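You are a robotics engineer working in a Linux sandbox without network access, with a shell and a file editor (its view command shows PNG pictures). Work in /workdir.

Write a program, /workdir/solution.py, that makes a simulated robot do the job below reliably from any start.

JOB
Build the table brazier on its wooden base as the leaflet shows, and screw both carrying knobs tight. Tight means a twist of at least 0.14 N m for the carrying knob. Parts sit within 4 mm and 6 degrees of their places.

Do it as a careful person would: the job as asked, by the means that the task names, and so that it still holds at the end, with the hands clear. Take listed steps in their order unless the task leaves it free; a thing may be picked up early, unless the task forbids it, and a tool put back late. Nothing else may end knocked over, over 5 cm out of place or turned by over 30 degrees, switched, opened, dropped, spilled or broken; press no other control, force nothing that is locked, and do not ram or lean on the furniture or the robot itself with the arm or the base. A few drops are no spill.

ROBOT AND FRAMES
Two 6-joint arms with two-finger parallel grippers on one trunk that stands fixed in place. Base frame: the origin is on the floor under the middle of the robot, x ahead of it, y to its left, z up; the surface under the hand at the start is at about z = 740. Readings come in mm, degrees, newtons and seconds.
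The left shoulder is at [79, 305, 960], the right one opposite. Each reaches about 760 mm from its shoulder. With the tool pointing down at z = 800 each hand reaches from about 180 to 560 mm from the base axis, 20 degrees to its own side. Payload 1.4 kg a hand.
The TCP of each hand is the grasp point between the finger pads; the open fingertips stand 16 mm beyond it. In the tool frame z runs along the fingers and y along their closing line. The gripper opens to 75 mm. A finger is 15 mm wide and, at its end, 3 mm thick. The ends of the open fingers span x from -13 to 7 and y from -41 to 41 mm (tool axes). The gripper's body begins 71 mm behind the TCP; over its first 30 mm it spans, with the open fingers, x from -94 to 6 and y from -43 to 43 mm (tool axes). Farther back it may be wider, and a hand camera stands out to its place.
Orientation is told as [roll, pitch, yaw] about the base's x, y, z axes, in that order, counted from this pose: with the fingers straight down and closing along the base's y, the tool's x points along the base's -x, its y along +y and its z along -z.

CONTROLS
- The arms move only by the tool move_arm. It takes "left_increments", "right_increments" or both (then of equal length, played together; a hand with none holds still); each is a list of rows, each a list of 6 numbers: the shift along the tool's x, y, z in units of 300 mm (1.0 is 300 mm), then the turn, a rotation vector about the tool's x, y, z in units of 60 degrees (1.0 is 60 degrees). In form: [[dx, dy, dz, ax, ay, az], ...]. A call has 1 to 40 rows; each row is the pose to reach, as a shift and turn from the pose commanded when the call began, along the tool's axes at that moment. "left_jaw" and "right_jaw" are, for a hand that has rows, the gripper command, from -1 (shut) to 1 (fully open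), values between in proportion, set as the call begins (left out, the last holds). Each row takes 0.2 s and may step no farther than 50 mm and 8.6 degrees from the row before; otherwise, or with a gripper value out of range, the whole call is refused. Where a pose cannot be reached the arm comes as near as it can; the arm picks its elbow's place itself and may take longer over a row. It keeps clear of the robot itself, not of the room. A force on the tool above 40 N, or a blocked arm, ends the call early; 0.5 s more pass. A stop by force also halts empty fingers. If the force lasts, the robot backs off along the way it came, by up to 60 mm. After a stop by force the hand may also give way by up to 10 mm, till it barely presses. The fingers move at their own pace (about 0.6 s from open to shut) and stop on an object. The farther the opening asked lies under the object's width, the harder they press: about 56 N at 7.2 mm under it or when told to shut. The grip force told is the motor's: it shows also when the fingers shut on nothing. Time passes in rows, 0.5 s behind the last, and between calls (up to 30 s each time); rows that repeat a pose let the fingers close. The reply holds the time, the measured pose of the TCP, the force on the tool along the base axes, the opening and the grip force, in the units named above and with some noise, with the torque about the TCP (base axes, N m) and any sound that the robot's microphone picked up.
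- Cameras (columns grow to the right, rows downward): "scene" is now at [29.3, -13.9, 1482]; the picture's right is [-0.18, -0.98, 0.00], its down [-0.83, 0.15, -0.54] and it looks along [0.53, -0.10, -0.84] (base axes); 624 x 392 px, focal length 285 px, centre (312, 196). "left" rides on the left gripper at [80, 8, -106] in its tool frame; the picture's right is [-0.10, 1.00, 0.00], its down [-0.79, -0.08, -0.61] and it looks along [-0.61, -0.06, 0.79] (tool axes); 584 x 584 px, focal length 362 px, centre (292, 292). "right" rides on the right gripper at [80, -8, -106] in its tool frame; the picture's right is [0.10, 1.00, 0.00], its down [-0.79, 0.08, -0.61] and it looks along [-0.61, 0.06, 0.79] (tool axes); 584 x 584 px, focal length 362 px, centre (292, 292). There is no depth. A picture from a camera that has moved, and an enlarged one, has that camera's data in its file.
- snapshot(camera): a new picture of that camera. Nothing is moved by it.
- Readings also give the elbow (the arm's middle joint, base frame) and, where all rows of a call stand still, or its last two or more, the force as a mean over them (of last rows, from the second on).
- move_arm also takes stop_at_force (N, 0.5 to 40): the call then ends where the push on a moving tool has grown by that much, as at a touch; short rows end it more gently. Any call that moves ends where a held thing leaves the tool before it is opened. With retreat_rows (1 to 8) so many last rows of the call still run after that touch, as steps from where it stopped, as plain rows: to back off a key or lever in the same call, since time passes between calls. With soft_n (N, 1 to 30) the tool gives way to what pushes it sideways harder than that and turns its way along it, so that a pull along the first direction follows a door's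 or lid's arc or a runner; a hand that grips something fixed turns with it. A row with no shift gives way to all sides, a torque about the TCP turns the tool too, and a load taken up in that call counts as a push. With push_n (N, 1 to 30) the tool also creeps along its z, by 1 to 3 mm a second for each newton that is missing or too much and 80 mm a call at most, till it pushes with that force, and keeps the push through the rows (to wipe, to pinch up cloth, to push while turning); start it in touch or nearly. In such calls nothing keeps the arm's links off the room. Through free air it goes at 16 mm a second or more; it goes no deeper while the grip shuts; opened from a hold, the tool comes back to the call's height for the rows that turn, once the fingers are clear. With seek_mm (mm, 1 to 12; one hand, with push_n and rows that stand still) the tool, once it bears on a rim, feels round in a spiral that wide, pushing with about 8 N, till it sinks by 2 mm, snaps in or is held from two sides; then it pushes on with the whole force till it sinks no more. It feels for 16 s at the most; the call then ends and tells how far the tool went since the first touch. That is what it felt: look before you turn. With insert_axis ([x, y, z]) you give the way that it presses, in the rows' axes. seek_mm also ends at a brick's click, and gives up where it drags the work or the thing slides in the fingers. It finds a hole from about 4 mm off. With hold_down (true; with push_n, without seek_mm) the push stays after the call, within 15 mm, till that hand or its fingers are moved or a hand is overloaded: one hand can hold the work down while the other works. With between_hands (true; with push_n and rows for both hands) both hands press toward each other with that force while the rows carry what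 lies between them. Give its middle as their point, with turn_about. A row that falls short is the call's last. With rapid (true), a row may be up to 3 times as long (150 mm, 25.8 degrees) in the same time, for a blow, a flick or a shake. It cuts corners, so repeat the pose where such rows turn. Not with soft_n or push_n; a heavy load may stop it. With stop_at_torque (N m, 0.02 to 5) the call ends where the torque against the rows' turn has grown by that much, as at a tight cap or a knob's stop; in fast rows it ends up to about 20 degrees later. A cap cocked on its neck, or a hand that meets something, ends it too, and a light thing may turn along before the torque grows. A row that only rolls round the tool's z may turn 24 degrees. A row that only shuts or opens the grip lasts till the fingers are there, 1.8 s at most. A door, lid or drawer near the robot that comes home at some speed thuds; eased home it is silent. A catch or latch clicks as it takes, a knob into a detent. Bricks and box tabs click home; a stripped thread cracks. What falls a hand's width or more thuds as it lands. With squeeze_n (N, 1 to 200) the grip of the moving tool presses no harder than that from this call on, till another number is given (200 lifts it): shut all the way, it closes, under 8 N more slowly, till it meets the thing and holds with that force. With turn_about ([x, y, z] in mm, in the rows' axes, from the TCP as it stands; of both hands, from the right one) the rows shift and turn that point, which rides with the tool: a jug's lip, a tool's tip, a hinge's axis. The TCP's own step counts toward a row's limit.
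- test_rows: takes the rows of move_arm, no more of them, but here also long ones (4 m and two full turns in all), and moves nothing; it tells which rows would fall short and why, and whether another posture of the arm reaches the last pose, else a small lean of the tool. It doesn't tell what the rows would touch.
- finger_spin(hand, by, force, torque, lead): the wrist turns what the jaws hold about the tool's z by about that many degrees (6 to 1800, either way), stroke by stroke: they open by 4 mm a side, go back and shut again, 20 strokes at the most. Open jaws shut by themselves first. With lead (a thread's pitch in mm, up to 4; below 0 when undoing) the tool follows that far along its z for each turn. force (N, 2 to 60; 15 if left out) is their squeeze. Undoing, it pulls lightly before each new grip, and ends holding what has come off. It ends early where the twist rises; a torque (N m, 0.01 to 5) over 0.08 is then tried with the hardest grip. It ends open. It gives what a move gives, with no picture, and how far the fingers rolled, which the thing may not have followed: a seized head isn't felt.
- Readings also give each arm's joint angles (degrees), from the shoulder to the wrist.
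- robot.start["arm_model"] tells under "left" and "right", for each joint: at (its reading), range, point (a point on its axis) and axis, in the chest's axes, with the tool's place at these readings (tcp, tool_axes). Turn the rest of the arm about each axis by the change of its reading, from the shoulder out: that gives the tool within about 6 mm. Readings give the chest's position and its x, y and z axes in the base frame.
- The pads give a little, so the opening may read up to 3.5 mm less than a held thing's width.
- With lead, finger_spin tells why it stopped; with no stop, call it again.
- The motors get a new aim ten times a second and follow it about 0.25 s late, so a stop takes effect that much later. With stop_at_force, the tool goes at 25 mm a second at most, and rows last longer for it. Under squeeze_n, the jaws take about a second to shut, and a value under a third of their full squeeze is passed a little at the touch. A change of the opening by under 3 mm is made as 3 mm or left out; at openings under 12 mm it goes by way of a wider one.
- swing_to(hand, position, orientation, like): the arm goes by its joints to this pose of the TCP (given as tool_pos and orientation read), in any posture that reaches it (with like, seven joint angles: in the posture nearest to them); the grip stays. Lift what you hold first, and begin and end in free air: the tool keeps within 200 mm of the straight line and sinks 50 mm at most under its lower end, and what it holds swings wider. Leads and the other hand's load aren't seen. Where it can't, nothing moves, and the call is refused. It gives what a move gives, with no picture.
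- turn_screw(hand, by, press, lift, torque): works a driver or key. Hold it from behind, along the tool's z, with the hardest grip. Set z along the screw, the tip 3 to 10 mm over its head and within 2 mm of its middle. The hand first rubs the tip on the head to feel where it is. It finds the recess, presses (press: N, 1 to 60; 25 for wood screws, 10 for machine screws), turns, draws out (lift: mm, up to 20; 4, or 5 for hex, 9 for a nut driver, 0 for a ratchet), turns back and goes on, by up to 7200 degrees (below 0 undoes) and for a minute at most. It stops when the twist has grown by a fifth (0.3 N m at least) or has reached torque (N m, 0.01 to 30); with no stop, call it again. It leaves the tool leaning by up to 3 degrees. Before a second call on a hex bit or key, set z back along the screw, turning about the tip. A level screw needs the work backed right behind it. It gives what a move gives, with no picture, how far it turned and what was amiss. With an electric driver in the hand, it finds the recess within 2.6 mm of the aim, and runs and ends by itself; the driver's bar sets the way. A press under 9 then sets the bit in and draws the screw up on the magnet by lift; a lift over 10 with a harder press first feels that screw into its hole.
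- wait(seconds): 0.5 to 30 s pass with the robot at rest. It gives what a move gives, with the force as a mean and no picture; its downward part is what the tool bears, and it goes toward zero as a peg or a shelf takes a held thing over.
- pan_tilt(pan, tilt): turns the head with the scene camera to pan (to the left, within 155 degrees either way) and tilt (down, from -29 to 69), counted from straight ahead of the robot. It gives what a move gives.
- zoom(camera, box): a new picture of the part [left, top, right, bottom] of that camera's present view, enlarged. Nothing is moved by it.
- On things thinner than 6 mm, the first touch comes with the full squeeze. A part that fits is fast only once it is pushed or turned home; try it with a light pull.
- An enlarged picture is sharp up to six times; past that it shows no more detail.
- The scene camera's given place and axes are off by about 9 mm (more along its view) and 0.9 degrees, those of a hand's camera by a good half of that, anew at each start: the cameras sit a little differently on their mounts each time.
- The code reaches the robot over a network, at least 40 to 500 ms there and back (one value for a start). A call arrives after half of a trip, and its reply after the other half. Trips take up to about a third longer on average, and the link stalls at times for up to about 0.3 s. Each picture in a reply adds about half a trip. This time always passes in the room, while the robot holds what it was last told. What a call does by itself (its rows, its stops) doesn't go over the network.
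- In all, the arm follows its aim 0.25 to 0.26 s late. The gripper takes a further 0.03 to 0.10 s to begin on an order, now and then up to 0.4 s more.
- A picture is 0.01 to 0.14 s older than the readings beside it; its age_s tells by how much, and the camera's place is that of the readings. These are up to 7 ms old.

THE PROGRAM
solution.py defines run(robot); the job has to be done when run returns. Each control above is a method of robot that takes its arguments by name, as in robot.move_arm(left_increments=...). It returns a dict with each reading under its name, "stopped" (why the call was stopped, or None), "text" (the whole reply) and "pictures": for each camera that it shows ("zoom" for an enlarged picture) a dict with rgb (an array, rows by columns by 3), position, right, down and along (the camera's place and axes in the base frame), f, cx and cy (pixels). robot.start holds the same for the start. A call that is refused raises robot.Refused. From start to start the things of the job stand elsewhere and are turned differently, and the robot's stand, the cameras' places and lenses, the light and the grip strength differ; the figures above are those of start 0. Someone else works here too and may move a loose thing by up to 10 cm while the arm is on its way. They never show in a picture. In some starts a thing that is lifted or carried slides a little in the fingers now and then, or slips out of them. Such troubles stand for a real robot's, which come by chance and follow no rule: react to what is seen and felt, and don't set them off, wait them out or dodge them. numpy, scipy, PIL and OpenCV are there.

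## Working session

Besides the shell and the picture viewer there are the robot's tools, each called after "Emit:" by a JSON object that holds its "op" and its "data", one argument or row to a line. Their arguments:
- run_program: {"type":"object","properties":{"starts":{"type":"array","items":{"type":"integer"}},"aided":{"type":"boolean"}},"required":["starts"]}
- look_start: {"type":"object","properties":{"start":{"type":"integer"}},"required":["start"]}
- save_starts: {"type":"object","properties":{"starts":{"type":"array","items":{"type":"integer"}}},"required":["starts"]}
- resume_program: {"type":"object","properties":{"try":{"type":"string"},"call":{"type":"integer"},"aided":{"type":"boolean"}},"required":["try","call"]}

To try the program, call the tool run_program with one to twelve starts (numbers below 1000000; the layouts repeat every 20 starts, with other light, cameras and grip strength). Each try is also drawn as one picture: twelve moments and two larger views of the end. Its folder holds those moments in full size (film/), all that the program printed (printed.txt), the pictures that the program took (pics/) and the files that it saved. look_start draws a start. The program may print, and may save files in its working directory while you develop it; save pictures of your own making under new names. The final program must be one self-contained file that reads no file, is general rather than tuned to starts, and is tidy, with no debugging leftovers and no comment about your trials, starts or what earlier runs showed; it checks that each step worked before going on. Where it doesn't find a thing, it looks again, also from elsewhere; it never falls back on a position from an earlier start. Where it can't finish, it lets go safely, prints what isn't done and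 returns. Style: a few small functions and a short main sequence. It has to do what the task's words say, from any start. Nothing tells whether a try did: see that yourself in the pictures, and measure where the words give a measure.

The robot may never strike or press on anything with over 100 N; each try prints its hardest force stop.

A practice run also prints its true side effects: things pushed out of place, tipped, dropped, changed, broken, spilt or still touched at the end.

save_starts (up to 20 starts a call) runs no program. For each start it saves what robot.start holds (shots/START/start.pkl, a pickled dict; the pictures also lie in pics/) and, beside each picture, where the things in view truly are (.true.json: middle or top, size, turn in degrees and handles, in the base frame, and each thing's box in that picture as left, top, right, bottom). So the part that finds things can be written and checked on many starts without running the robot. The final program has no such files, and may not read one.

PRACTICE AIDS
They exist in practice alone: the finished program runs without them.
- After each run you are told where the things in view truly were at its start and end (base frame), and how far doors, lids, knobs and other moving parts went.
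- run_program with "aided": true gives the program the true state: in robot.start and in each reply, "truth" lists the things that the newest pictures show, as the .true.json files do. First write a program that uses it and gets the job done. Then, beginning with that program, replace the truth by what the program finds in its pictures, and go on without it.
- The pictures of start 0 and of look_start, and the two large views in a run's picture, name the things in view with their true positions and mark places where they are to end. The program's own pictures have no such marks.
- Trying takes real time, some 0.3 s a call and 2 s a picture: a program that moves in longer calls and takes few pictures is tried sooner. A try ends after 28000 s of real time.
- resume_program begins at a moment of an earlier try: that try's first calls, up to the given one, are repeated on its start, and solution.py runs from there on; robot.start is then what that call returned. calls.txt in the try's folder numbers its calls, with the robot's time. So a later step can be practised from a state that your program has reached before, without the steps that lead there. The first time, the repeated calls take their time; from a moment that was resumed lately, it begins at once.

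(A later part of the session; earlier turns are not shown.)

```bash
cd /workdir; cat src/c_fitting.py src/d_world.py
```

```text
# ---------------------------------------------------------------- fitting a shape to a picture

EDGE = 3.2


def edge_strength(across, along, tint):
    if any(tint):
        return np.maximum(0, -across @ np.float32(tint) - 0.7 * np.abs(along @ np.float32(tint)))
    return np.sqrt(np.maximum(0, (across * across - along * along) @ np.ones(3, np.float32)))


def pixel(image, uv):
    h, w = image.shape[-2:]
    return np.clip(uv[..., 1] + 0.5, 0, h - 1).astype(int), np.clip(uv[..., 0] + 0.5, 0, w - 1).astype(int)


class View:
    """A picture as brightness, warmth and greenness, with a mask of what the robot hides."""

    def __init__(self, picture, arm=None):
        self.arm, self.f = arm, picture["f"]
        self.centre = np.array([picture["cx"], picture["cy"]]) - 0.5
        u, _, vt = np.linalg.svd(np.array([picture[k] for k in ("right", "down", "along")]).T)
        self.told = pose(picture["position"], u @ vt)
        r, g, b = cv2.GaussianBlur(np.float32(picture["rgb"]), (0, 0), 0.7).transpose(2, 0, 1)
        light = (r + g + b) / 3 + 6
        self.tone = np.dstack([light, (r - b) / light, (g - (r + b) / 2) / light])
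        gradient = np.stack([cv2.Sobel(self.tone, cv2.CV_32F, 1 - k, k) for k in (0, 1)])
        gradient[..., 1:] *= light[..., None]
        grain = np.maximum(1.5 * np.median(np.abs(gradient[:, ::3, ::3]), axis=(0, 1, 2)), 2)
        self.gradient = gradient / np.float32(grain)
        self.mask = np.pad(np.zeros(np.array(light.shape) - 8, np.uint8), 4, constant_values=1)
        self.maps = {}

    def project(self, points):
        return points[..., :2] / np.maximum(points[..., 2:], 1) * self.f + self.centre

    def covered(self, solids, M, border=5):
        """The mask with these solids, at pose M before the camera, added to it."""
        mask = self.mask.copy()
        for corners in solids:
            points = move(M, corners)
            hull = cv2.convexHull(self.project(points).clip(-2e4, 2e4).astype(np.int32))
            cv2.fillConvexPoly(mask, hull, 1)
            cv2.polylines(mask, [hull], True, 1, 2 * border + 1)
        return mask

    def edge_distances(self, tint):
        """For 16 directions, each pixel's distance from the nearest edge that faces that way."""
        if tint not in self.maps:
            maps = []
            for angle in np.arange(8) * np.pi / 8:
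                c, s = np.float32([np.cos(angle), np.sin(angle)])
                kernel = np.zeros((7, 7), np.float32)
                for k in range(-3, 4):
                    kernel[3 + round(k * c), 3 - round(k * s)] += 1 / 7
                across, along = (cv2.filter2D(self.gradient[0] * p + self.gradient[1] * q, -1, kernel)
                                 for p, q in ((c, s), (-s, c)))
                step = np.array([round(s * 1.2), round(c * 1.2)])
                for sign in (1, -1) if any(tint) else (1,):
                    r = edge_strength(sign * across, along, tint)
                    edge = (r > EDGE) & (r >= np.roll(r, step, (0, 1))) & (r >= np.roll(r, -step, (0, 1)))
                    maps.append(np.uint8(cv2.distanceTransform(np.uint8(~edge), cv2.DIST_L2, 3).clip(0, 250)))
            self.maps[tint] = np.array(maps[::2] + maps[1::2] if any(tint) else maps + maps)
        return self.maps[tint]


class Outline:
    """The edge samples of a shape at pose M that the camera sees past a screen of other solids."""

    def __init__(self, view, shape, M, mask, screen):
        e, eye = shape.edges, inv(M)[:3, 3]
        facing1, facing2 = (((eye - e["at"]) * e[face]).sum(1) > 0 for face in ("face1", "face2"))
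        rim, crease = facing1 != facing2, facing1 & ((e["face1"] * e["face2"]).sum(1) < 0.8)
        X = move(M, e["at"])
        k = np.flatnonzero((rim | crease) & (X[:, 2] > 15) & (mask[pixel(mask, view.project(X))] == 0))
        k = k[~shape.hides(eye, e["at"][k])]
        if screen:
            k = k[~screen.hides(eye, e["at"][k])]
        e, X, rim = e[k], X[k], rim[k]
        self.view, self.at, self.uv, self.tint = view, e["at"], view.project(X), e["tint"] * rim[:, None]
        along = view.project(X + e["along"] @ M[:3, :3].T) - self.uv
        length = norm(along, axis=1) + 1e-9
        normal = along[:, ::-1] * (1, -1) / length[:, None]
        outward = view.project(X + 0.1 * (e["face1"] + e["face2"]) @ M[:3, :3].T) - self.uv
        self.normal = normal * np.where((outward * normal).sum(1) < 0, -1, 1)[:, None]
        scale = view.f / X[:, 2]
        self.weight = (e["weight"] * np.minimum(1, 1.3 * length / scale) * np.minimum(1, scale)
                       * np.where(rim, 1, 0.5) * (1 + self.tint.any(1)))
        g = np.c_[self.normal, -(self.normal * X[:, :2]).sum(1) / X[:, 2]] * scale[:, None]
        self.slope = np.c_[g @ M[:3, :3], np.radians(np.cross(X - M[:3, 3], g)) @ M[:3, :3]]

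    def scan(self, reach):
        """Offsets and strengths of the picture's edges across each sample."""
        offsets = np.arange(-reach, reach + 0.25, 0.5)
        normal = np.float32(self.normal)
        tangent = normal[:, ::-1] * np.float32([1, -1])
        lines = [np.float32((self.uv + tangent * k)[:, None] + normal[:, None] * offsets[:, None]) for k in range(-3, 4)]
        gx, gy = (sum(cv2.remap(g, p, None, cv2.INTER_CUBIC) for p in lines) / 7 for g in self.view.gradient)
        across, along = (gx * d[:, :1, None] + gy * d[:, 1:, None] for d in (normal, tangent))
        r = np.zeros(across.shape[:2])
        for tint in np.unique(self.tint, axis=0):
            k = (self.tint == tint).all(1)
            r[k] = edge_strength(across[k], along[k], tint)
        peak = r == maximum_filter1d(r, 3, axis=1)
        peak[:, [0, -1]] = False
        before, after = np.roll(r, 1, 1), np.roll(r, -1, 1)
        fraction = np.clip(0.5 * (after - before) / np.maximum(2 * r - before - after, 1e-9), -0.5, 0.5)
        strength = peak * r ** 4 / (r ** 4 + EDGE ** 4) * np.sqrt(r / (maximum_filter1d(r, 11, axis=1) + 1e-9))
        return offsets + 0.5 * fraction, strength


def guesses(view, shape, M, cov, mask, screen):
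    """The best few of many random poses round M, by the outline's distance from edges."""
    line = Outline(view, shape, M, 0 * mask, screen)
    J = line.slope[mask[pixel(mask, line.uv)] == 0]
    blur = np.median(np.sqrt(((J @ cov) * J).sum(1))) if len(J) > 2 else 0
    if cov[0, 0] > 30 * cov[1, 1]:
        return [M @ shift(k * np.sqrt(cov[0, 0])) for k in range(-2, 3)]
    if blur < 1.2:
        return [M]
    rng = np.random.default_rng(0)
    near = line.weight * (np.abs(line.uv - np.array(mask.shape[::-1]) / 2) < 380).all(1)
    k = rng.choice(len(near), 300, p=near / near.sum())
    tints, kind = np.unique(line.tint[k], axis=0, return_inverse=True)
    maps = np.concatenate([view.edge_distances(tuple(t)) for t in tints])
    maps[:, mask > 0] = 255
    layer = kind.ravel() * 16 + np.rint(np.arctan2(*line.normal[k].T[::-1]) * 8 / np.pi).astype(int) % 16
    root = np.linalg.cholesky(cov)
    metric, Z = root.T @ J.T @ J @ root / len(J), np.zeros((1, 6))
    for i, width in enumerate(np.geomspace(max(blur / 2.5, 1.5), 1.2, 7)):
        step = 0.8 * np.linalg.cholesky(np.linalg.inv(np.eye(6) + metric / (1.5 * width) ** 2)) if i else 1.3 * np.eye(6)
        Z = np.r_[Z, Z[rng.integers(len(Z), size=1500)] + rng.normal(size=(1500, 6)) @ step.T]
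        x = Z @ root.T
        points = line.at[k] @ Rotation.from_rotvec(-x[:, 3:], degrees=True).as_matrix() + x[:, None, :3]
        distance = maps[(layer, *pixel(mask, view.project(move(M, points))))]
        reward = np.exp(-0.5 * (np.arange(256) / width) ** 2)
        reward[255] = reward[distance].sum() / max(1, (distance < 255).sum())
        score = 80 * reward[distance].sum(1) / max(30, (distance < 255).sum(1).mean()) - 0.5 * (Z * Z).sum(1)
        ranked, Z = Z[np.argsort(-score)[:400]], np.zeros((0, 6))
        for z in ranked:
            if len(Z) < 30 and ((((Z - z) @ metric) * (Z - z)).sum(1) > width ** 2).all():
                Z = np.r_[Z, [z]]
    return [M @ twist(root @ z) for z in Z[:3]]


def refine(view, shape, M, expected, cov, mask, screen):
    """Draws the outline onto the nearest edges; gives score, pose, covariance and share matched."""
    known = np.linalg.inv(cov)
    for widths in ((2, 2, 1.5, 1.5, 1.2), (1.2, 1, 1), (0.8, 0.8, 0.8)):
        line = Outline(view, shape, M, mask, screen)
        if line.weight.sum() < 8:
            return -np.inf, expected, cov, 0.0
        offset, strength = line.scan(3 * widths[0] + 1)
        J, prior, x = line.slope, between(M, expected), np.zeros(6)
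        for width in widths:
            pull = strength * np.exp(-0.5 * ((offset - (J @ x)[:, None]) / width) ** 2)
            total = pull.sum(1) + 1e-9
            matched = line.weight * total / (total + 0.3)
            weighted = J.T * matched / (6 * width ** 2)
            information = weighted @ J + known
            x = np.linalg.solve(information, weighted @ ((pull * offset).sum(1) / total) + known @ prior)
        M = M @ twist(x)
    share = matched.sum() / line.weight.sum()
    return 100 * share - 0.5 * (x - prior) @ known @ (x - prior), M, np.linalg.inv(information), share


def fit(view, shape, M, cov, mask, screen=None):
    """Pose before the camera, its covariance and the share of the outline found, for a shape expected at M."""
    results = [refine(view, shape, G, M, cov, mask, screen) for G in guesses(view, shape, M, cov, mask, screen)]
    return max(results, key=lambda result: result[0])[1:]


# ---------------------------------------------------------------- what is known of the things

FOUND, CLEARLY_FOUND = 0.33, 0.48  # shares of an outline that have to show in a picture
ROW_UNITS = (300, 300, 300, 60, 60, 60)


class Body:
    """A thing on the table (no holder), in or on another thing, or in a hand. origin: where it stood
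    before it was slid. source: the holder and the place it was taken from. fallen: the covariance of
    its pose, if it lies anyhow."""

    def __init__(self, name, shape, size, bottom=0.0):
        self.name, self.shape, self.holder, self.rel = name, shape, None, np.eye(4)
        self.slot = self.origin = self.source = self.fallen = None
        self.half, self.middle = np.array(size) / 2, np.array([0, 0, bottom + size[2] / 2])
        grid = [np.linspace(-h, h, int(h / 12) + 2) for h in self.half[:2]]
        self.points = box(*grid, (-self.half[2], self.half[2])) + self.middle

    def gap(self, T, points):
        """Distance of the points from this body's box, if it stood at T."""
        return (np.abs(move(inv(T), points) - self.middle) - self.half).max(-1)


class World:
    """The things, and a Kalman filter over their places, the joints' offsets and the head camera's error."""

    def __init__(self, robot):
        self.robot, self.bodies = robot, []
        self.x = np.zeros(18)
        self.cov = spread(*[1.5, 1.5, 1.5, 2, 1.5, 2.5] * 2, 6, 6, 9, 0.6, 0.6, 0.6)
        self.arms = {side: Arm(self, side) for side in (1, -1)}
        self.overview = self.base = self.table = None

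    def add(self, body):
        body.slot = np.arange(3) + len(self.x)
        self.x, self.cov = np.r_[self.x, 0, 0, 0], np.pad(self.cov, (0, 3))
        self.bodies.append(body)
        return body

    def put(self, body, T, doubt=5.0):
        """Notes that the body stands on the table near T."""
        body.holder, body.rel, body.fallen = None, np.eye(4), None
        self.x[body.slot] = T[0, 3], T[1, 3], yaw_of(T)
        self.cov[body.slot] = self.cov[:, body.slot] = 0
        self.cov[body.slot, body.slot] = np.square([doubt, doubt, doubt / 2])

    def lay(self, part, T, cov=spread(20, 20, 20, 9, 9, 9)):
        """Notes that the part has come away from what held it and lies anyhow near T."""
        if isinstance(part.holder, Body):
            part.source = part.holder, part.rel
        self.put(part, T)
        part.rel, part.fallen, part.done = inv(self.pose(part)) @ T, cov, False

    def pose(self, body, x=None):
        if body.holder is None:
            return on_table(*(self.x if x is None else x)[body.slot]) @ body.rel
        return (body.holder.pose if isinstance(body.holder, Arm) else self.pose(body.holder)) @ body.rel

    def contents(self, holder):
        return [body for body in self.bodies if body.holder is holder]

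    def model(self, body, without=None):
        return sum((part.shape.placed(part.rel) for part in self.contents(body) if part is not without), body.shape)

    def gap(self, points, without=()):
        """Distance of the points from everything that is not in a hand."""
        others = [body for body in self.bodies if body not in without and not isinstance(body.holder, Arm)]
        return np.min([body.gap(self.pose(body), points) for body in others], 0)

    def move(self, ways, **jaws):
        """Leads one or both hands through their poses; gives the reason of a stop, if any."""
        commands = {arm: [arm.command_for(T) for T in way] for arm, way in ways.items()}
        rows = {arm.name + "_increments": [(between(arm.command, T) / ROW_UNITS).tolist() for T in way]
                for arm, way in commands.items()}
        try:
            reply = self.robot.move_arm(**rows, **jaws)
        except self.robot.Refused as refusal:
            return str(refusal)
        for arm, way in commands.items():
            arm.command = way[-1]
            arm.note(reply)
        return reply["stopped"]

    def camera(self, view, x=None):
        x, arm = self.x if x is None else x, view.arm
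        if not arm:
            return view.told @ twist(x[12:18])
        return forward(arm.side, joints(arm.side, view.told @ arm.told_mount) + x[arm.slot]) @ inv(arm.mount)

    def hands_away(self, but=()):
        for arm in self.arms.values():
            if arm not in but:
                arm.go_home()

    def head_view(self, reply):
        view = View(*reply["pictures"].values())
        for arm in self.arms.values():
            view.mask = view.covered(arm.solids(), inv(self.camera(view)))
        return view

    def look_over(self, pan=0, tilt=56):
        self.robot.pan_tilt(pan=pan, tilt=tilt)
        self.overview = self.head_view(self.robot.snapshot(camera="scene"))

    def in_sight(self, body, T):
        """Whether the head would see the greater part of a body at T."""
        view = self.overview
        return view.mask[pixel(view.mask, view.project(move(inv(self.camera(view)) @ T, body.points)))].mean() < 0.4

    def zoom(self, T, radius):
        """An enlarged picture from the head of what lies round T."""
        centre = (inv(self.camera(self.overview)) @ T)[:3, 3]
        size = np.array(self.overview.mask.shape[::-1])
        half = size / 2 * np.clip(self.overview.f * radius / centre[2] / (0.36 * size[0]), 1 / 6, 1)
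        middle = np.clip(self.overview.project(centre), half, size - half)
        return self.head_view(self.robot.zoom(camera="scene", box=[round(v) for v in np.r_[middle - half, middle + half]]))

    def measure(self, view, body, doubt=1.0, without=None, least=FOUND):
        """Fits a body on the table to the picture; gives its pose as seen from there."""
        used = np.r_[view.arm.slot if view.arm else 12 + np.arange(6), body.slot]

        def expected(dx):
            x = self.x.copy()
            x[used] += dx
            return inv(self.camera(view, x)) @ self.pose(body, x)

        before = self.cov.copy()
        before[body.slot, body.slot] += np.square([doubt, doubt, doubt / 3])
        M, H = expected(np.zeros(9)), slope(expected, 9)
        cov = H @ before[np.ix_(used, used)] @ H.T + spread(0.3, 0.3, 0.5, 0.1, 0.1, 0.1)
        if view.arm:
            tool = view.arm.mount
            play = slope(lambda d: tool @ twist(d) @ inv(tool) @ M, 6)
            cov += play @ spread(1.2, 1.2, 1.2, 0.4, 0.4, 0.4) @ play.T * (4 if view.arm.load else 1)
        mask = view.covered(without.shape.solids, M @ without.rel) if without else view.mask
        fitted, left, share = fit(view, self.model(body, without), M, cov, mask)
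        if share < least:
            raise Trouble(f"the {body.name} is not where it was expected")
        gain = before[:, used] @ H.T @ np.linalg.inv(cov)
        self.x, self.cov = self.x + gain @ between(M, fitted), before - gain @ (cov - left) @ gain.T
        return self.camera(view) @ fitted

    def locate(self, view, part, doubt=1.0):
        """The pose of a part on the table, in a rack or on the base, as seen from this view."""
        if part.holder:
            return self.locate_in(view, self.measure(view, part.holder, doubt), part, part.play)
        if part.fallen is None:
            return self.measure(view, part, doubt, least=CLEARLY_FOUND)
        camera, cov = self.camera(view), part.fallen + spread(3, 3, 3, 1, 1, 1)
        M, left, share = fit(view, part.shape, inv(camera) @ self.pose(part), cov, view.mask)
        if share < FOUND:
            raise Trouble(f"a fallen {part.name} is not where it was expected")
        self.lay(part, camera @ M, left)
        return camera @ M

    def locate_in(self, view, T, part, play, least=FOUND):
        """Fits a part that may lie off by `play` in its holder, which is seen at T."""
        holder, camera = part.holder, self.camera(view)
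        screen = self.model(holder, without=part).placed(inv(part.rel))
        M, _, share = fit(view, part.shape, inv(camera) @ T @ part.rel, spread(*play), view.mask, screen)
        if share < least:
            self.lay(part, T @ part.rel)
            raise Trouble(f"a {part.name} is not on the {holder.name}")
        part.rel = inv(T) @ camera @ M
        return camera @ M


# ---------------------------------------------------------------- an arm

class Arm:
    """Moves the hand to true poses: joint offsets come from the filter, sag from the readings."""

    def __init__(self, world, side):
        self.world, self.side, self.name = world, side, "left" if side > 0 else "right"
        self.slot = np.arange(6) + (0 if side > 0 else 6)
        self.note(world.robot.start)
        self.command, self.bias, self.calibrated = self.told, np.zeros(6), False
        self.mount = self.told_mount = inv(View(world.robot.start["pictures"][self.name]).told) @ self.told
        self.home = shift(250, 480 * side, 950) @ turn("z", 20 * side) @ DOWN

    @property
    def pose(self):
        return forward(self.side, joints(self.side, self.told) + self.world.x[self.slot])

    @property
    def load(self):
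        return next(iter(self.world.contents(self)), None)

    def note(self, reply):
        axes = Rotation.from_euler("xyz", reply[self.name + "_orientation"], degrees=True).as_matrix()
        self.told, self.width = pose(reply[self.name + "_tool_pos"], axes) @ DOWN, reply[self.name + "_width"]
        self.torque = reply[self.name + "_wrist_torque"][2]
        if reply.get("stopped") or f"{self.name} hand out of reach" in reply["text"]:
            self.command, self.bias = self.told, np.zeros(6)

    def angles(self, T):
        return joints(self.side, T) - self.world.x[self.slot]

    def freedom(self, T):
        """Degrees that the tightest joint has left at this pose."""
        q, true = self.angles(T), joints(self.side, T)
        return min((q - JOINT_LOW).min(), (JOINT_HIGH - q).min(), true[2] - JOINT_LOW[2] + 2)

    def drawn_in(self, T):
        """The pose, drawn toward the shoulder as far as is needed to reach it."""
        inward = (hub(self.side) - T[:3, 3]) * (1, 1, 0)
        options = (pose(inward / norm(inward) * d) @ T for d in range(0, 200, 4))
        return next((option for option in options if self.freedom(option) >= 0), T)

    def solids(self):
        places, ball = joint_places(self.side, joints(self.side, self.pose)), block(50, 50, -50, 50)
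        hand = finger_solids(self.width) + [block(50, 75, -170, -60) - (44, 0, 0), np.r_[HAND_CAMERA, [(0, 0, -130)]]]
        return [np.r_[a + ball, b + ball] for a, b in zip(places, places[1:])] + [move(self.pose, s) for s in hand]

    def command_for(self, T):
        return forward(self.side, self.angles(T)) @ twist(self.bias)

    def aim(self, roll=0.0):
        """The true pose that the present command stands for, or the command rolled by some degrees."""
        told = self.command @ turn("z", roll) @ inv(twist(self.bias))
        return forward(self.side, joints(self.side, told) + self.world.x[self.slot])

    def follow(self, poses, opening=None):
        jaw = {} if opening is None else {self.name + "_jaw": opening / 37.5 - 1}
        if stopped := self.world.move({self: poses[:40]}, **jaw):
            raise Trouble(f"the {self.name} arm stopped: {stopped}")
        if poses[40:]:
            self.follow(steps(self.aim(), poses[40], 30) + poses[41:])

    def line(self, T, step=15.0):
        self.follow(steps(self.aim(), T, step) + [T])

    def settle(self, T, tolerance=1.0, points=((0, 0, 0),), step=15.0):
        """Goes to T and corrects until these points of the tool are there."""
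        self.line(T, step)
        for _ in range(8):
            error = (move(self.pose, points) - move(T, points)) * (1, 1, 0.5)
            if norm(error, axis=1).max() < tolerance:
                return
            bias = self.bias + 0.7 * between(self.pose, T)
            self.bias = np.clip(bias, (-20, -20, -28, -5, -5, -5), (20, 20, 14, 5, 5, 5))
            self.follow(steps(self.aim(), T, 30))
        if norm(between(self.pose, T)[:3]) > 7:
            raise Trouble(f"something is in the way of the {self.name} hand")

    def jaws(self, opening):
        self.follow([self.aim()] * 4, opening)

    def roll(self, angles, opening=None):
        self.follow([self.aim(angle) for angle in angles], opening)

    def grips(self, width):
        return max(0.8, width - 4.5) < self.width < width + 2.5

    def travel(self, T):
        """Rises as far as things on the way demand, crosses over and comes down to T."""
        start, T = self.aim(), self.drawn_in(T)
        q0, q1 = joints(self.side, start), joints(self.side, T)
        n = int(max(np.abs(q1 - q0).sum() / 7, norm(T[:3, 3] - start[:3, 3]) / 22)) + 1
        way = [forward(self.side, q0 + (q1 - q0) * k / n) for k in range(n + 1)]
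        points = hand_points(self.width)
        if self.load:
            points = np.r_[points, move(self.load.rel, self.load.points)]
        height = min(start[2, 3], T[2, 3])
        while True:
            raised = [shift(z=max(0, height - W[2, 3])) @ W for W in way]
            swept = np.vstack([move(W, points) for W in raised])
            if min(self.world.gap(swept).min(), swept[:, 2].min() - TABLE) > 16:
                break
            height += 8
        corners = [start] + [self.drawn_in(W) for W in raised] + [T]
        self.follow([W for A, B in zip(corners, corners[1:]) for W in steps(A, B, 30, 7.5)] + [T])

    def relax(self):
        """Stops pressing on whatever the hand touches."""
        self.bias = np.zeros(6)
        self.line(self.pose)

    def go_home(self):
        if norm(between(self.aim(), self.home)) > 40:
            self.travel(self.home)

    def look(self):
        view = View(*self.world.robot.snapshot(camera=self.name)["pictures"].values(), self)
        self.told = view.told @ self.told_mount
        view.mask = view.covered(finger_solids(self.width) + [GRIPPER_BODY], self.mount)
        return view

    def find_camera(self):
        """Measures where the hand's camera sits from the outline of the fingers."""
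        cov = spread(5, 5, 6, 0.35, 0.35, 0.35)
        for opening in (75, 45, 20, 60):
            self.jaws(opening)
            view = View(*self.world.robot.snapshot(camera=self.name)["pictures"].values(), self)
            mask = view.covered([GRIPPER_BODY], self.mount, 10)
            M, left, share = fit(view, shape_of((DARK, finger_solids(self.width)), spacing=2), self.mount, cov, mask)
            if share > FOUND:
                self.mount, cov = M, left + spread(0.3, 0.3, 0.3, 0.01, 0.01, 0.01)
```

```bash
cd /workdir; cat src/e_search.py src/hooks.py tmp/drop.py
```

```text
# ---------------------------------------------------------------- searching the table

CELL = 3.0
MAP_X, MAP_Y = np.arange(100, 820, CELL), np.arange(-750, 750, CELL)


def from_above(world, height):
    """The head's picture laid flat on a level over the table: log brightness, warmth and greenness
    against the table's own colour."""
    view = world.overview
    points = box(MAP_X, MAP_Y, [TABLE + height]).reshape(len(MAP_X), len(MAP_Y), 3)
    uv = np.float32(view.project(move(inv(world.camera(view)), points)))
    tone = cv2.remap(view.tone, uv, None, cv2.INTER_LINEAR, borderMode=cv2.BORDER_REPLICATE)
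    tone[..., 0] = np.log(tone[..., 0])
    return np.moveaxis(tone - np.median(tone[60:180, 100:400], axis=(0, 1)), 2, 0)


def ramp(values, zero, one):
    return np.clip((values - zero) / (one - zero), 0, 1)


def spots(score, inside, around, yaws):
    """Poses, best first, where the score is high in the rectangles `inside` and low in the rest of `around`."""
    reach = int(norm(around) / CELL) + 1
    grid = box(*[np.arange(-reach, reach + 1) * CELL] * 2, [0]).reshape(2 * reach + 1, -1, 3)
    matches = []
    for yaw in yaws:
        x, y = np.abs(move(turn("z", -yaw), grid)).transpose(2, 0, 1)[:2]
        high = np.any([(x0 <= x) & (x <= x1) & (y <= y1) for x0, x1, y1 in inside], 0)
        low = (x <= around[0]) & (y <= around[1]) & ~high
        matches.append(cv2.filter2D(np.float32(score), -1, np.float32(high / high.sum() - low / low.sum())))
    best, which = np.max(matches, 0), np.argmax(matches, 0)
    found = []
    while best.max() > 0.2 and len(found) < 8:
        i, j = np.unravel_index(best.argmax(), best.shape)
        found.append(on_table(MAP_X[i], MAP_Y[j], yaws[which[i, j]]))
        cv2.circle(best, (int(j), int(i)), int(1.3 * min(around) / CELL), 0, -1)
    return found


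def candidates(world, body):
    """Poses at which the colours suggest this kind of thing."""
    light, warm, green = from_above(world, {"carrying knob": 28, "plate rack": 45}.get(body.name, 22))
    across = range(-180, 0, 4)
    if body.name == "base":
        return spots(ramp(warm, 0.1, 0.6), [(120, 175, 96)], (195, 116), across)
    if body.name == "bar rack":
        return spots(ramp(warm, 0.05, 0.4), [(0, 80, 112)], (110, 135), across)
    if body.name == "plate rack":
        plates = spots(ramp(green, 0.08, 0.25), [(0, 120, 35)], (150, 70), across)
        return [T @ turn("z", flip) @ shift(y=-46) for T in plates for flip in (0, 180)]
    if body.name == "firebrick":
        return spots(ramp(warm, 0.05, 0.3) * ramp(green, -0.04, 0), [(0, 48, 27)], (60, 39), range(-180, 0, 6))
    return spots(ramp(warm, 0.05, 0.25) * ramp(light, 0.3, -0.1), [(0, 15, 15)], (30, 30), [0])


def stand_as_seen(world, view, knob):
    """Sets the knob's model on its foot or on its head, whichever matches the picture better."""
    M, shares = inv(world.camera(view)) @ world.pose(knob), {}
    for upturned in (False, True):
        knob.stand(upturned)
        shares[upturned] = fit(view, knob.shape, M, spread(8, 8, 1, 0.1, 0.1, 0.1), view.mask)[2]
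    knob.stand(max(shares, key=shares.get))


def find(world, body, known, least):
    """Looks for a thing where it was last, then where the colours suggest it, clear of the known things."""
    last, fallen = world.pose(body), body.fallen
    for T in [on_table(*world.x[body.slot])] * bool(world.table) + candidates(world, body):
        centre = move(T, [(0, 0, 10)])
        if any(other.gap(world.pose(other), centre)[0] < 8 for other in known) or not world.in_sight(body, T):
            continue
        world.put(body, T, doubt=18 if body.name == "plate rack" else 7)
        view = world.zoom(T, body.half.max() + 30)
        if body.name == KNOB:
            stand_as_seen(world, view, body)
        with suppress(Trouble):
            world.measure(view, body, least=least if isinstance(body, Part) else FOUND)
            return True
        world.put(body, last)
    if fallen is not None:
        world.lay(body, last)
    return False


def find_seated(world, part):
    """Looks for a lost part in the place it came from and in the one it was meant for."""
    last, source = world.pose(part), part.source
    for holder, place in source, (world.base, part.place):
        if holder:
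            view = world.zoom(world.pose(holder) @ place, 150)
            with suppress(Trouble):
                T = world.measure(view, holder)
                part.holder, part.rel = holder, place
                world.locate_in(view, T, part, (4,) + part.play[1:], least=0.42)
                part.fallen, part.done = None, holder is world.base and part.name != KNOB
                return True
    world.lay(part, last)
    part.source = source
    return False


def find_fallen(world, part):
    """Fits a lost part from many poses below the place where it was lost, leaving out the edges of known things."""
    last = world.pose(part)
    view = world.zoom(last @ pose(part.middle), part.half[0] + 110)
    camera, mask = world.camera(view), view.mask.copy()
    for body in world.contents(None):
        if body is not part:
            for uv in Outline(view, world.model(body), inv(camera) @ world.pose(body), view.mask, None).uv:
                cv2.circle(mask, np.int32(uv.round()), 2, 1, -1)

    def unexplained(M, share):
        shown, whole = (Outline(view, part.shape, M, m, None).weight.sum() for m in (mask, 0 * mask))
        return share * np.sqrt(shown / (whole + 1))

    rng, fits = np.random.default_rng(len(world.x) + int(last[0, 3] * 100)), []
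    for _ in range(40):
        angles = rng.normal(size=3) * ({BAR: 0, BRICK: 15}.get(part.name, 35), 12, 10)
        centre = on_table(*move(last, part.middle)[:2], yaw_of(last)) @ shift(z=rng.uniform(5, last[2, 3] - TABLE + 25))
        guess = inv(camera) @ centre @ twist(np.r_[0, 0, 0, angles]) @ pose(-part.middle)
        M, left, share = fit(view, part.shape, guess, spread(25, 25, 15, 0.1 if part.name == BAR else 7, 7, 6), mask)
        fits.append((unexplained(M, share), camera @ M, left))
    share, T, left = max(fits, key=lambda result: result[0])
    if share > 0.4:
        world.lay(part, T, left + spread(3, 3, 3, 1, 1, 1))
    return share > 0.4


def find_any(world, body, known, least):
    if body.fallen is not None and (find_seated(world, body) or body.name != KNOB and find_fallen(world, body)):
        return True
    return body.name not in (END_PLATE, SIDE_PLATE, BAR) and find(world, body, known, least)


def search(world, bodies):
    """Finds these things, turning the head to other sides for those that don't show."""
    missing = list(bodies)
    for pan, tilt in ((0, 56), (22, 52), (-22, 52), (0, 67), (0, 44)):
        world.look_over(pan, tilt)
        for body in missing[:]:
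            known = [b for b in world.bodies if b not in missing and b.holder not in missing]
            if find_any(world, body, known, CLEARLY_FOUND if tilt > 44 else FOUND):
                missing.remove(body)
        if not missing:
            return
    raise Trouble(f"no {missing[0].name} is to be seen")


def table_edges(world):
    """Front, right and left edge of the table: the first long lines beyond the things on it."""
    tone = from_above(world, 0)
    points = np.vstack([move(world.pose(body), body.points) for body in world.bodies])
    (i0, i1), (j0, j1) = (np.searchsorted(axis, (v.min(), v.max())) for axis, v in zip((MAP_X, MAP_Y), points.T))
    along_x, along_y = (norm(np.roll(tone, 2, axis) - np.roll(tone, -2, axis), axis=0) for axis in (1, 2))
    front = np.flatnonzero(np.median(along_x[:i0, j0:j1], axis=1) > 0.12)
    sides = np.flatnonzero(np.median(along_y[i0:i1], axis=0) > 0.1)
    return (MAP_X[max(front, default=i0)], MAP_Y[max(sides[sides < j0], default=j0)],
            MAP_Y[min(sides[sides > j1], default=j1)])




# ================= development hooks (not part of the final program)
import pickle, time, traceback, functools
from PIL import Image
np.set_printoptions(precision=1, suppress=True, linewidth=200)
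_LOG = open("log.txt", "w"); _S = dict(calls=0, t=0, pic=0, world=None, fit=0, truth={})
import builtins
def log(*a): builtins.print(f"[{_S['calls']} {_S['t']:.0f}]", *a, file=_LOG, flush=True)
class _Robot:
    def __init__(s, r): s._r = r; s.start = r.start; s.Refused = r.Refused
    def __getattr__(s, k):
        f = getattr(s._r, k)
        def call(**kw):
            r = f(**kw); _S["calls"] += 1; _S["t"] = r.get("time_s", _S["t"]); _S["reply"] = r
            if r.get("stopped"): log("STOP", r["stopped"])
            for l in r["text"].split("\n"):
                if any(w in l for w in ("sound", "heard", "thud", "click", "crack", "short", "slip")): log("TEXT", l[:200])
            if r.get("truth"): _S["truth"] = r["truth"]
            return r
        return call
_vinit = View.__init__
def _vi(self, picture, arm=None): _vinit(self, picture, arm); self.rgb = picture["rgb"]; self.n = _S["calls"]
View.__init__ = _vi
_fit = fit
def fit(view, shape, M, cov, mask, screen=None):
    t = time.process_time(); r = _fit(view, shape, M, cov, mask, screen); _S["fit"] += 1
    line = Outline(view, shape, r[0], mask, screen)
    im = np.uint8(255 * np.clip(view.rgb / 255 * 1.3, 0, 1) ** .8); im[mask > 0] = im[mask > 0] * (.7, .7, 1)
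    for p in Outline(view, shape, M, mask, screen).uv[::3]: im[pixel(mask, p)] = (255, 0, 0)
    for p in line.uv: im[pixel(mask, p)] = (0, 255, 0)
    cv2.putText(im, f"{_S['fit']} {r[2]:.2f}", (4, 16), 0, .6, (255, 255, 0), 1)
    if SAVE: Image.fromarray(im).save(f"f{_S['fit']:03d}.jpg", quality=88)
    log(f"   fit {_S['fit']} n={len(shape.solids)} share {r[2]:.2f} w {line.weight.sum():.0f} d", between(M, r[0]), "sd", np.sqrt(np.diag(r[1])), f"{time.process_time() - t:.1f}s")
    return r
SAVE = True
def _name(a): return a.name if hasattr(a, "name") else (np.r_[a[:3, 3], yaw_of(a)].round() if getattr(a, "shape", 0) == (4, 4) else round(a, 1) if isinstance(a, (int, float)) else "")
def _wrap(f, after=None):
    @functools.wraps(f)
    def g(*a, **k):
        log(f.__name__, *[_name(x) for x in a])
        try: r = f(*a, **k)
        except Trouble as e: log("  TROUBLE in", f.__name__, e); raise
        if after: log("  ->", f.__name__, *after(r, *a))
        return r
    return g
import sys, types, zlib, base64, io, copyreg
class _P(pickle.Pickler):
    def persistent_id(s, o):
        if isinstance(o, type) and o.__name__ in ("World", "Arm", "Body", "Part", "Shape", "View"): return o.__name__
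        if isinstance(o, _Robot): return "robot"
        if isinstance(o, View): return "none"
class _U(pickle.Unpickler):
    def persistent_load(s, k): return _S["robot"] if k == "robot" else None if k == "none" else globals()[k]
def _save(tag):
    b = io.BytesIO(); _P(b, 1).dump(_S["world"])
    open(f"state_{_S['calls']}.pkl", "wb").write(zlib.compress(b.getvalue())); log("CHECKPOINT", tag, _S["calls"])
def _load(robot, blob, calls):
    _S["robot"] = robot; _S["calls"] = calls
    w = _S["world"] = _U(io.BytesIO(zlib.decompress(base64.b64decode(blob)))).load()
    for p in w.bodies:
        if "fallen" not in p.__dict__:
            p.fallen = None; p.__dict__.setdefault("source", None)
            if p.holder is None: p.rel = np.eye(4)
    return w
_settle = Arm.settle
def _st(self, T, tolerance=1.0, points=((0, 0, 0),), step=15.0):
    n = _S["calls"]; _settle(self, T, tolerance, points, step)
    log(f"   settle {_S['calls'] - n} err", between(T, self.pose), "bias", self.bias, "q", self.angles(T).round())
Arm.settle = _st
_winit = World.__init__
def _wi(self, robot): _winit(self, robot); _S["world"] = self
World.__init__ = _wi
find = _wrap(find, lambda r, w, b, *a: [r, _name(w.pose(b))])
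find_fallen = _wrap(find_fallen, lambda r, w, b: [r, move(w.pose(b), b.middle), yaw_of(w.pose(b)), lean_of(w.pose(b))]); find_seated = _wrap(find_seated, lambda r, w, b: [r]); survey = _wrap(survey); table_edges = _wrap(table_edges, lambda r, w: [np.array(r)])
calibrate = _wrap(calibrate, lambda r, w, a: [w.x[a.slot], np.sqrt(np.diag(w.cov))[a.slot], between(a.told_mount, a.mount)])
pick = _wrap(pick, lambda r, w, a, *_: [a.width, between(DOWN, a.load.rel)])
set_down = _wrap(set_down); slide = _wrap(slide, lambda r, w, b, *a: [_name(w.pose(b))]); bring_rack = _wrap(bring_rack)
lower = _wrap(lower, lambda r, a, b, p, *_: [round(r, 1), between(b @ p, a.pose @ a.load.rel), "aim", p[:2, 3]])
insert = _wrap(insert)
_mount = _wrap(mount, lambda r, w, p: [min((between(p.place @ S, p.rel) for S in p.turns), key=norm)])
def mount(w, p): _save(p.name); return _mount(w, p)
_tighten = _wrap(tighten, lambda r, w, p: [r, between(p.place, p.rel)])
def tighten(w, p): _save("tighten"); return _tighten(w, p)
turn_upright = _wrap(turn_upright); put_back = _wrap(put_back)
_recover = _wrap(free_hands)
def free_hands(w):
    _save("recover"); _S["recovers"] = _S.get("recovers", 0) + 1
    if _S["recovers"] > MAXREC: raise KeyboardInterrupt("too many setbacks")
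    return _recover(w)
MAXREC = 4
_bring_base = bring_base
def bring_base(w): _save("bring_base"); return _bring_base(w)
_return_racks = _wrap(return_racks)
def return_racks(w): _save("return_racks"); return _return_racks(w)
is_tight = _wrap(is_tight, lambda r, a, idle: [r, "lag", round(roll_lag(a), 2), "T", a.torque, "idle", idle.round(2).tolist(), a.width])
crooked_bars = _wrap(crooked_bars, lambda r, w, t: [len(r), np.array([b.rel[:3, 3] - b.place[:3, 3] for b in parts_of(w, BAR)]).T.round(1).tolist()])
_follow = Arm.follow
def _fo(self, poses, opening=None):
    _follow(self, poses, opening)
    if opening == 29.7: log("   stroke", round(roll_lag(self), 2), self.torque, self.width, _S["reply"][self.name + "_grip_force"], round(yaw_of(poses[0] @ DOWN)), round(yaw_of(poses[-1] @ DOWN)))
Arm.follow = _fo
_print = print
def print(*a, **k):
    _print(*a, **k)
    if "file" not in k: log("PRINT", *a)
_run = run
def run(robot):
    robot = _Robot(robot)
    try: RESUME(_load(robot, BLOB, CALLS)) if "RESUME" in globals() else _run(robot)
    except (Exception, KeyboardInterrupt): traceback.print_exc(limit=-3); log(traceback.format_exc())
    log("cpu", time.process_time())
def drop_on_way(w, part, f):
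    places = [part.place @ S for S in HALF_TURNS[:1 if part.name == KNOB else 2]]
    arm = fetch(w, part, [w.pose(w.base) @ place for place in places])
    place = handiest(w, arm, w.base, places)
    got = []; real = arm.follow
    arm.follow = lambda poses, opening=None: got.extend(poses)
    arm.travel(w.pose(w.base) @ way_in(part, place, part.rise + 18) @ inv(part.rel))
    del arm.follow
    k = int(f * (len(got) - 2))
    if k: arm.follow(got[:k])
    at = (arm.pose @ part.rel)[:3, 3]
    with suppress(Trouble): arm.follow(got[k:k + 3], arm.width + 8)
    log("DROPPED", part.name, f, "of", len(got), "rows at", at)
    return arm
def show(w, name):
    w.look_over()
    for t in _S["truth"]:
        if name in t["name"]: log("TRUE", t["name"], t["centre"], t["yaw"], t.get("tilt"))
def trial(w, part, f):
    arm = drop_on_way(w, part, f)
    for k in range(3):
        try:
            _save("trial"); _recover(w); show(w, part.name.split()[-1]); survey(w)
            for knob in loose_parts(w, KNOB):
                if knob.upturned: turn_upright(w, knob)
            if not part.done: mount(w, part)
            part.done = True; log("RECOVERED", k); return
        except Trouble as e: log("SETBACK", e)
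    raise Trouble("gave up")
```

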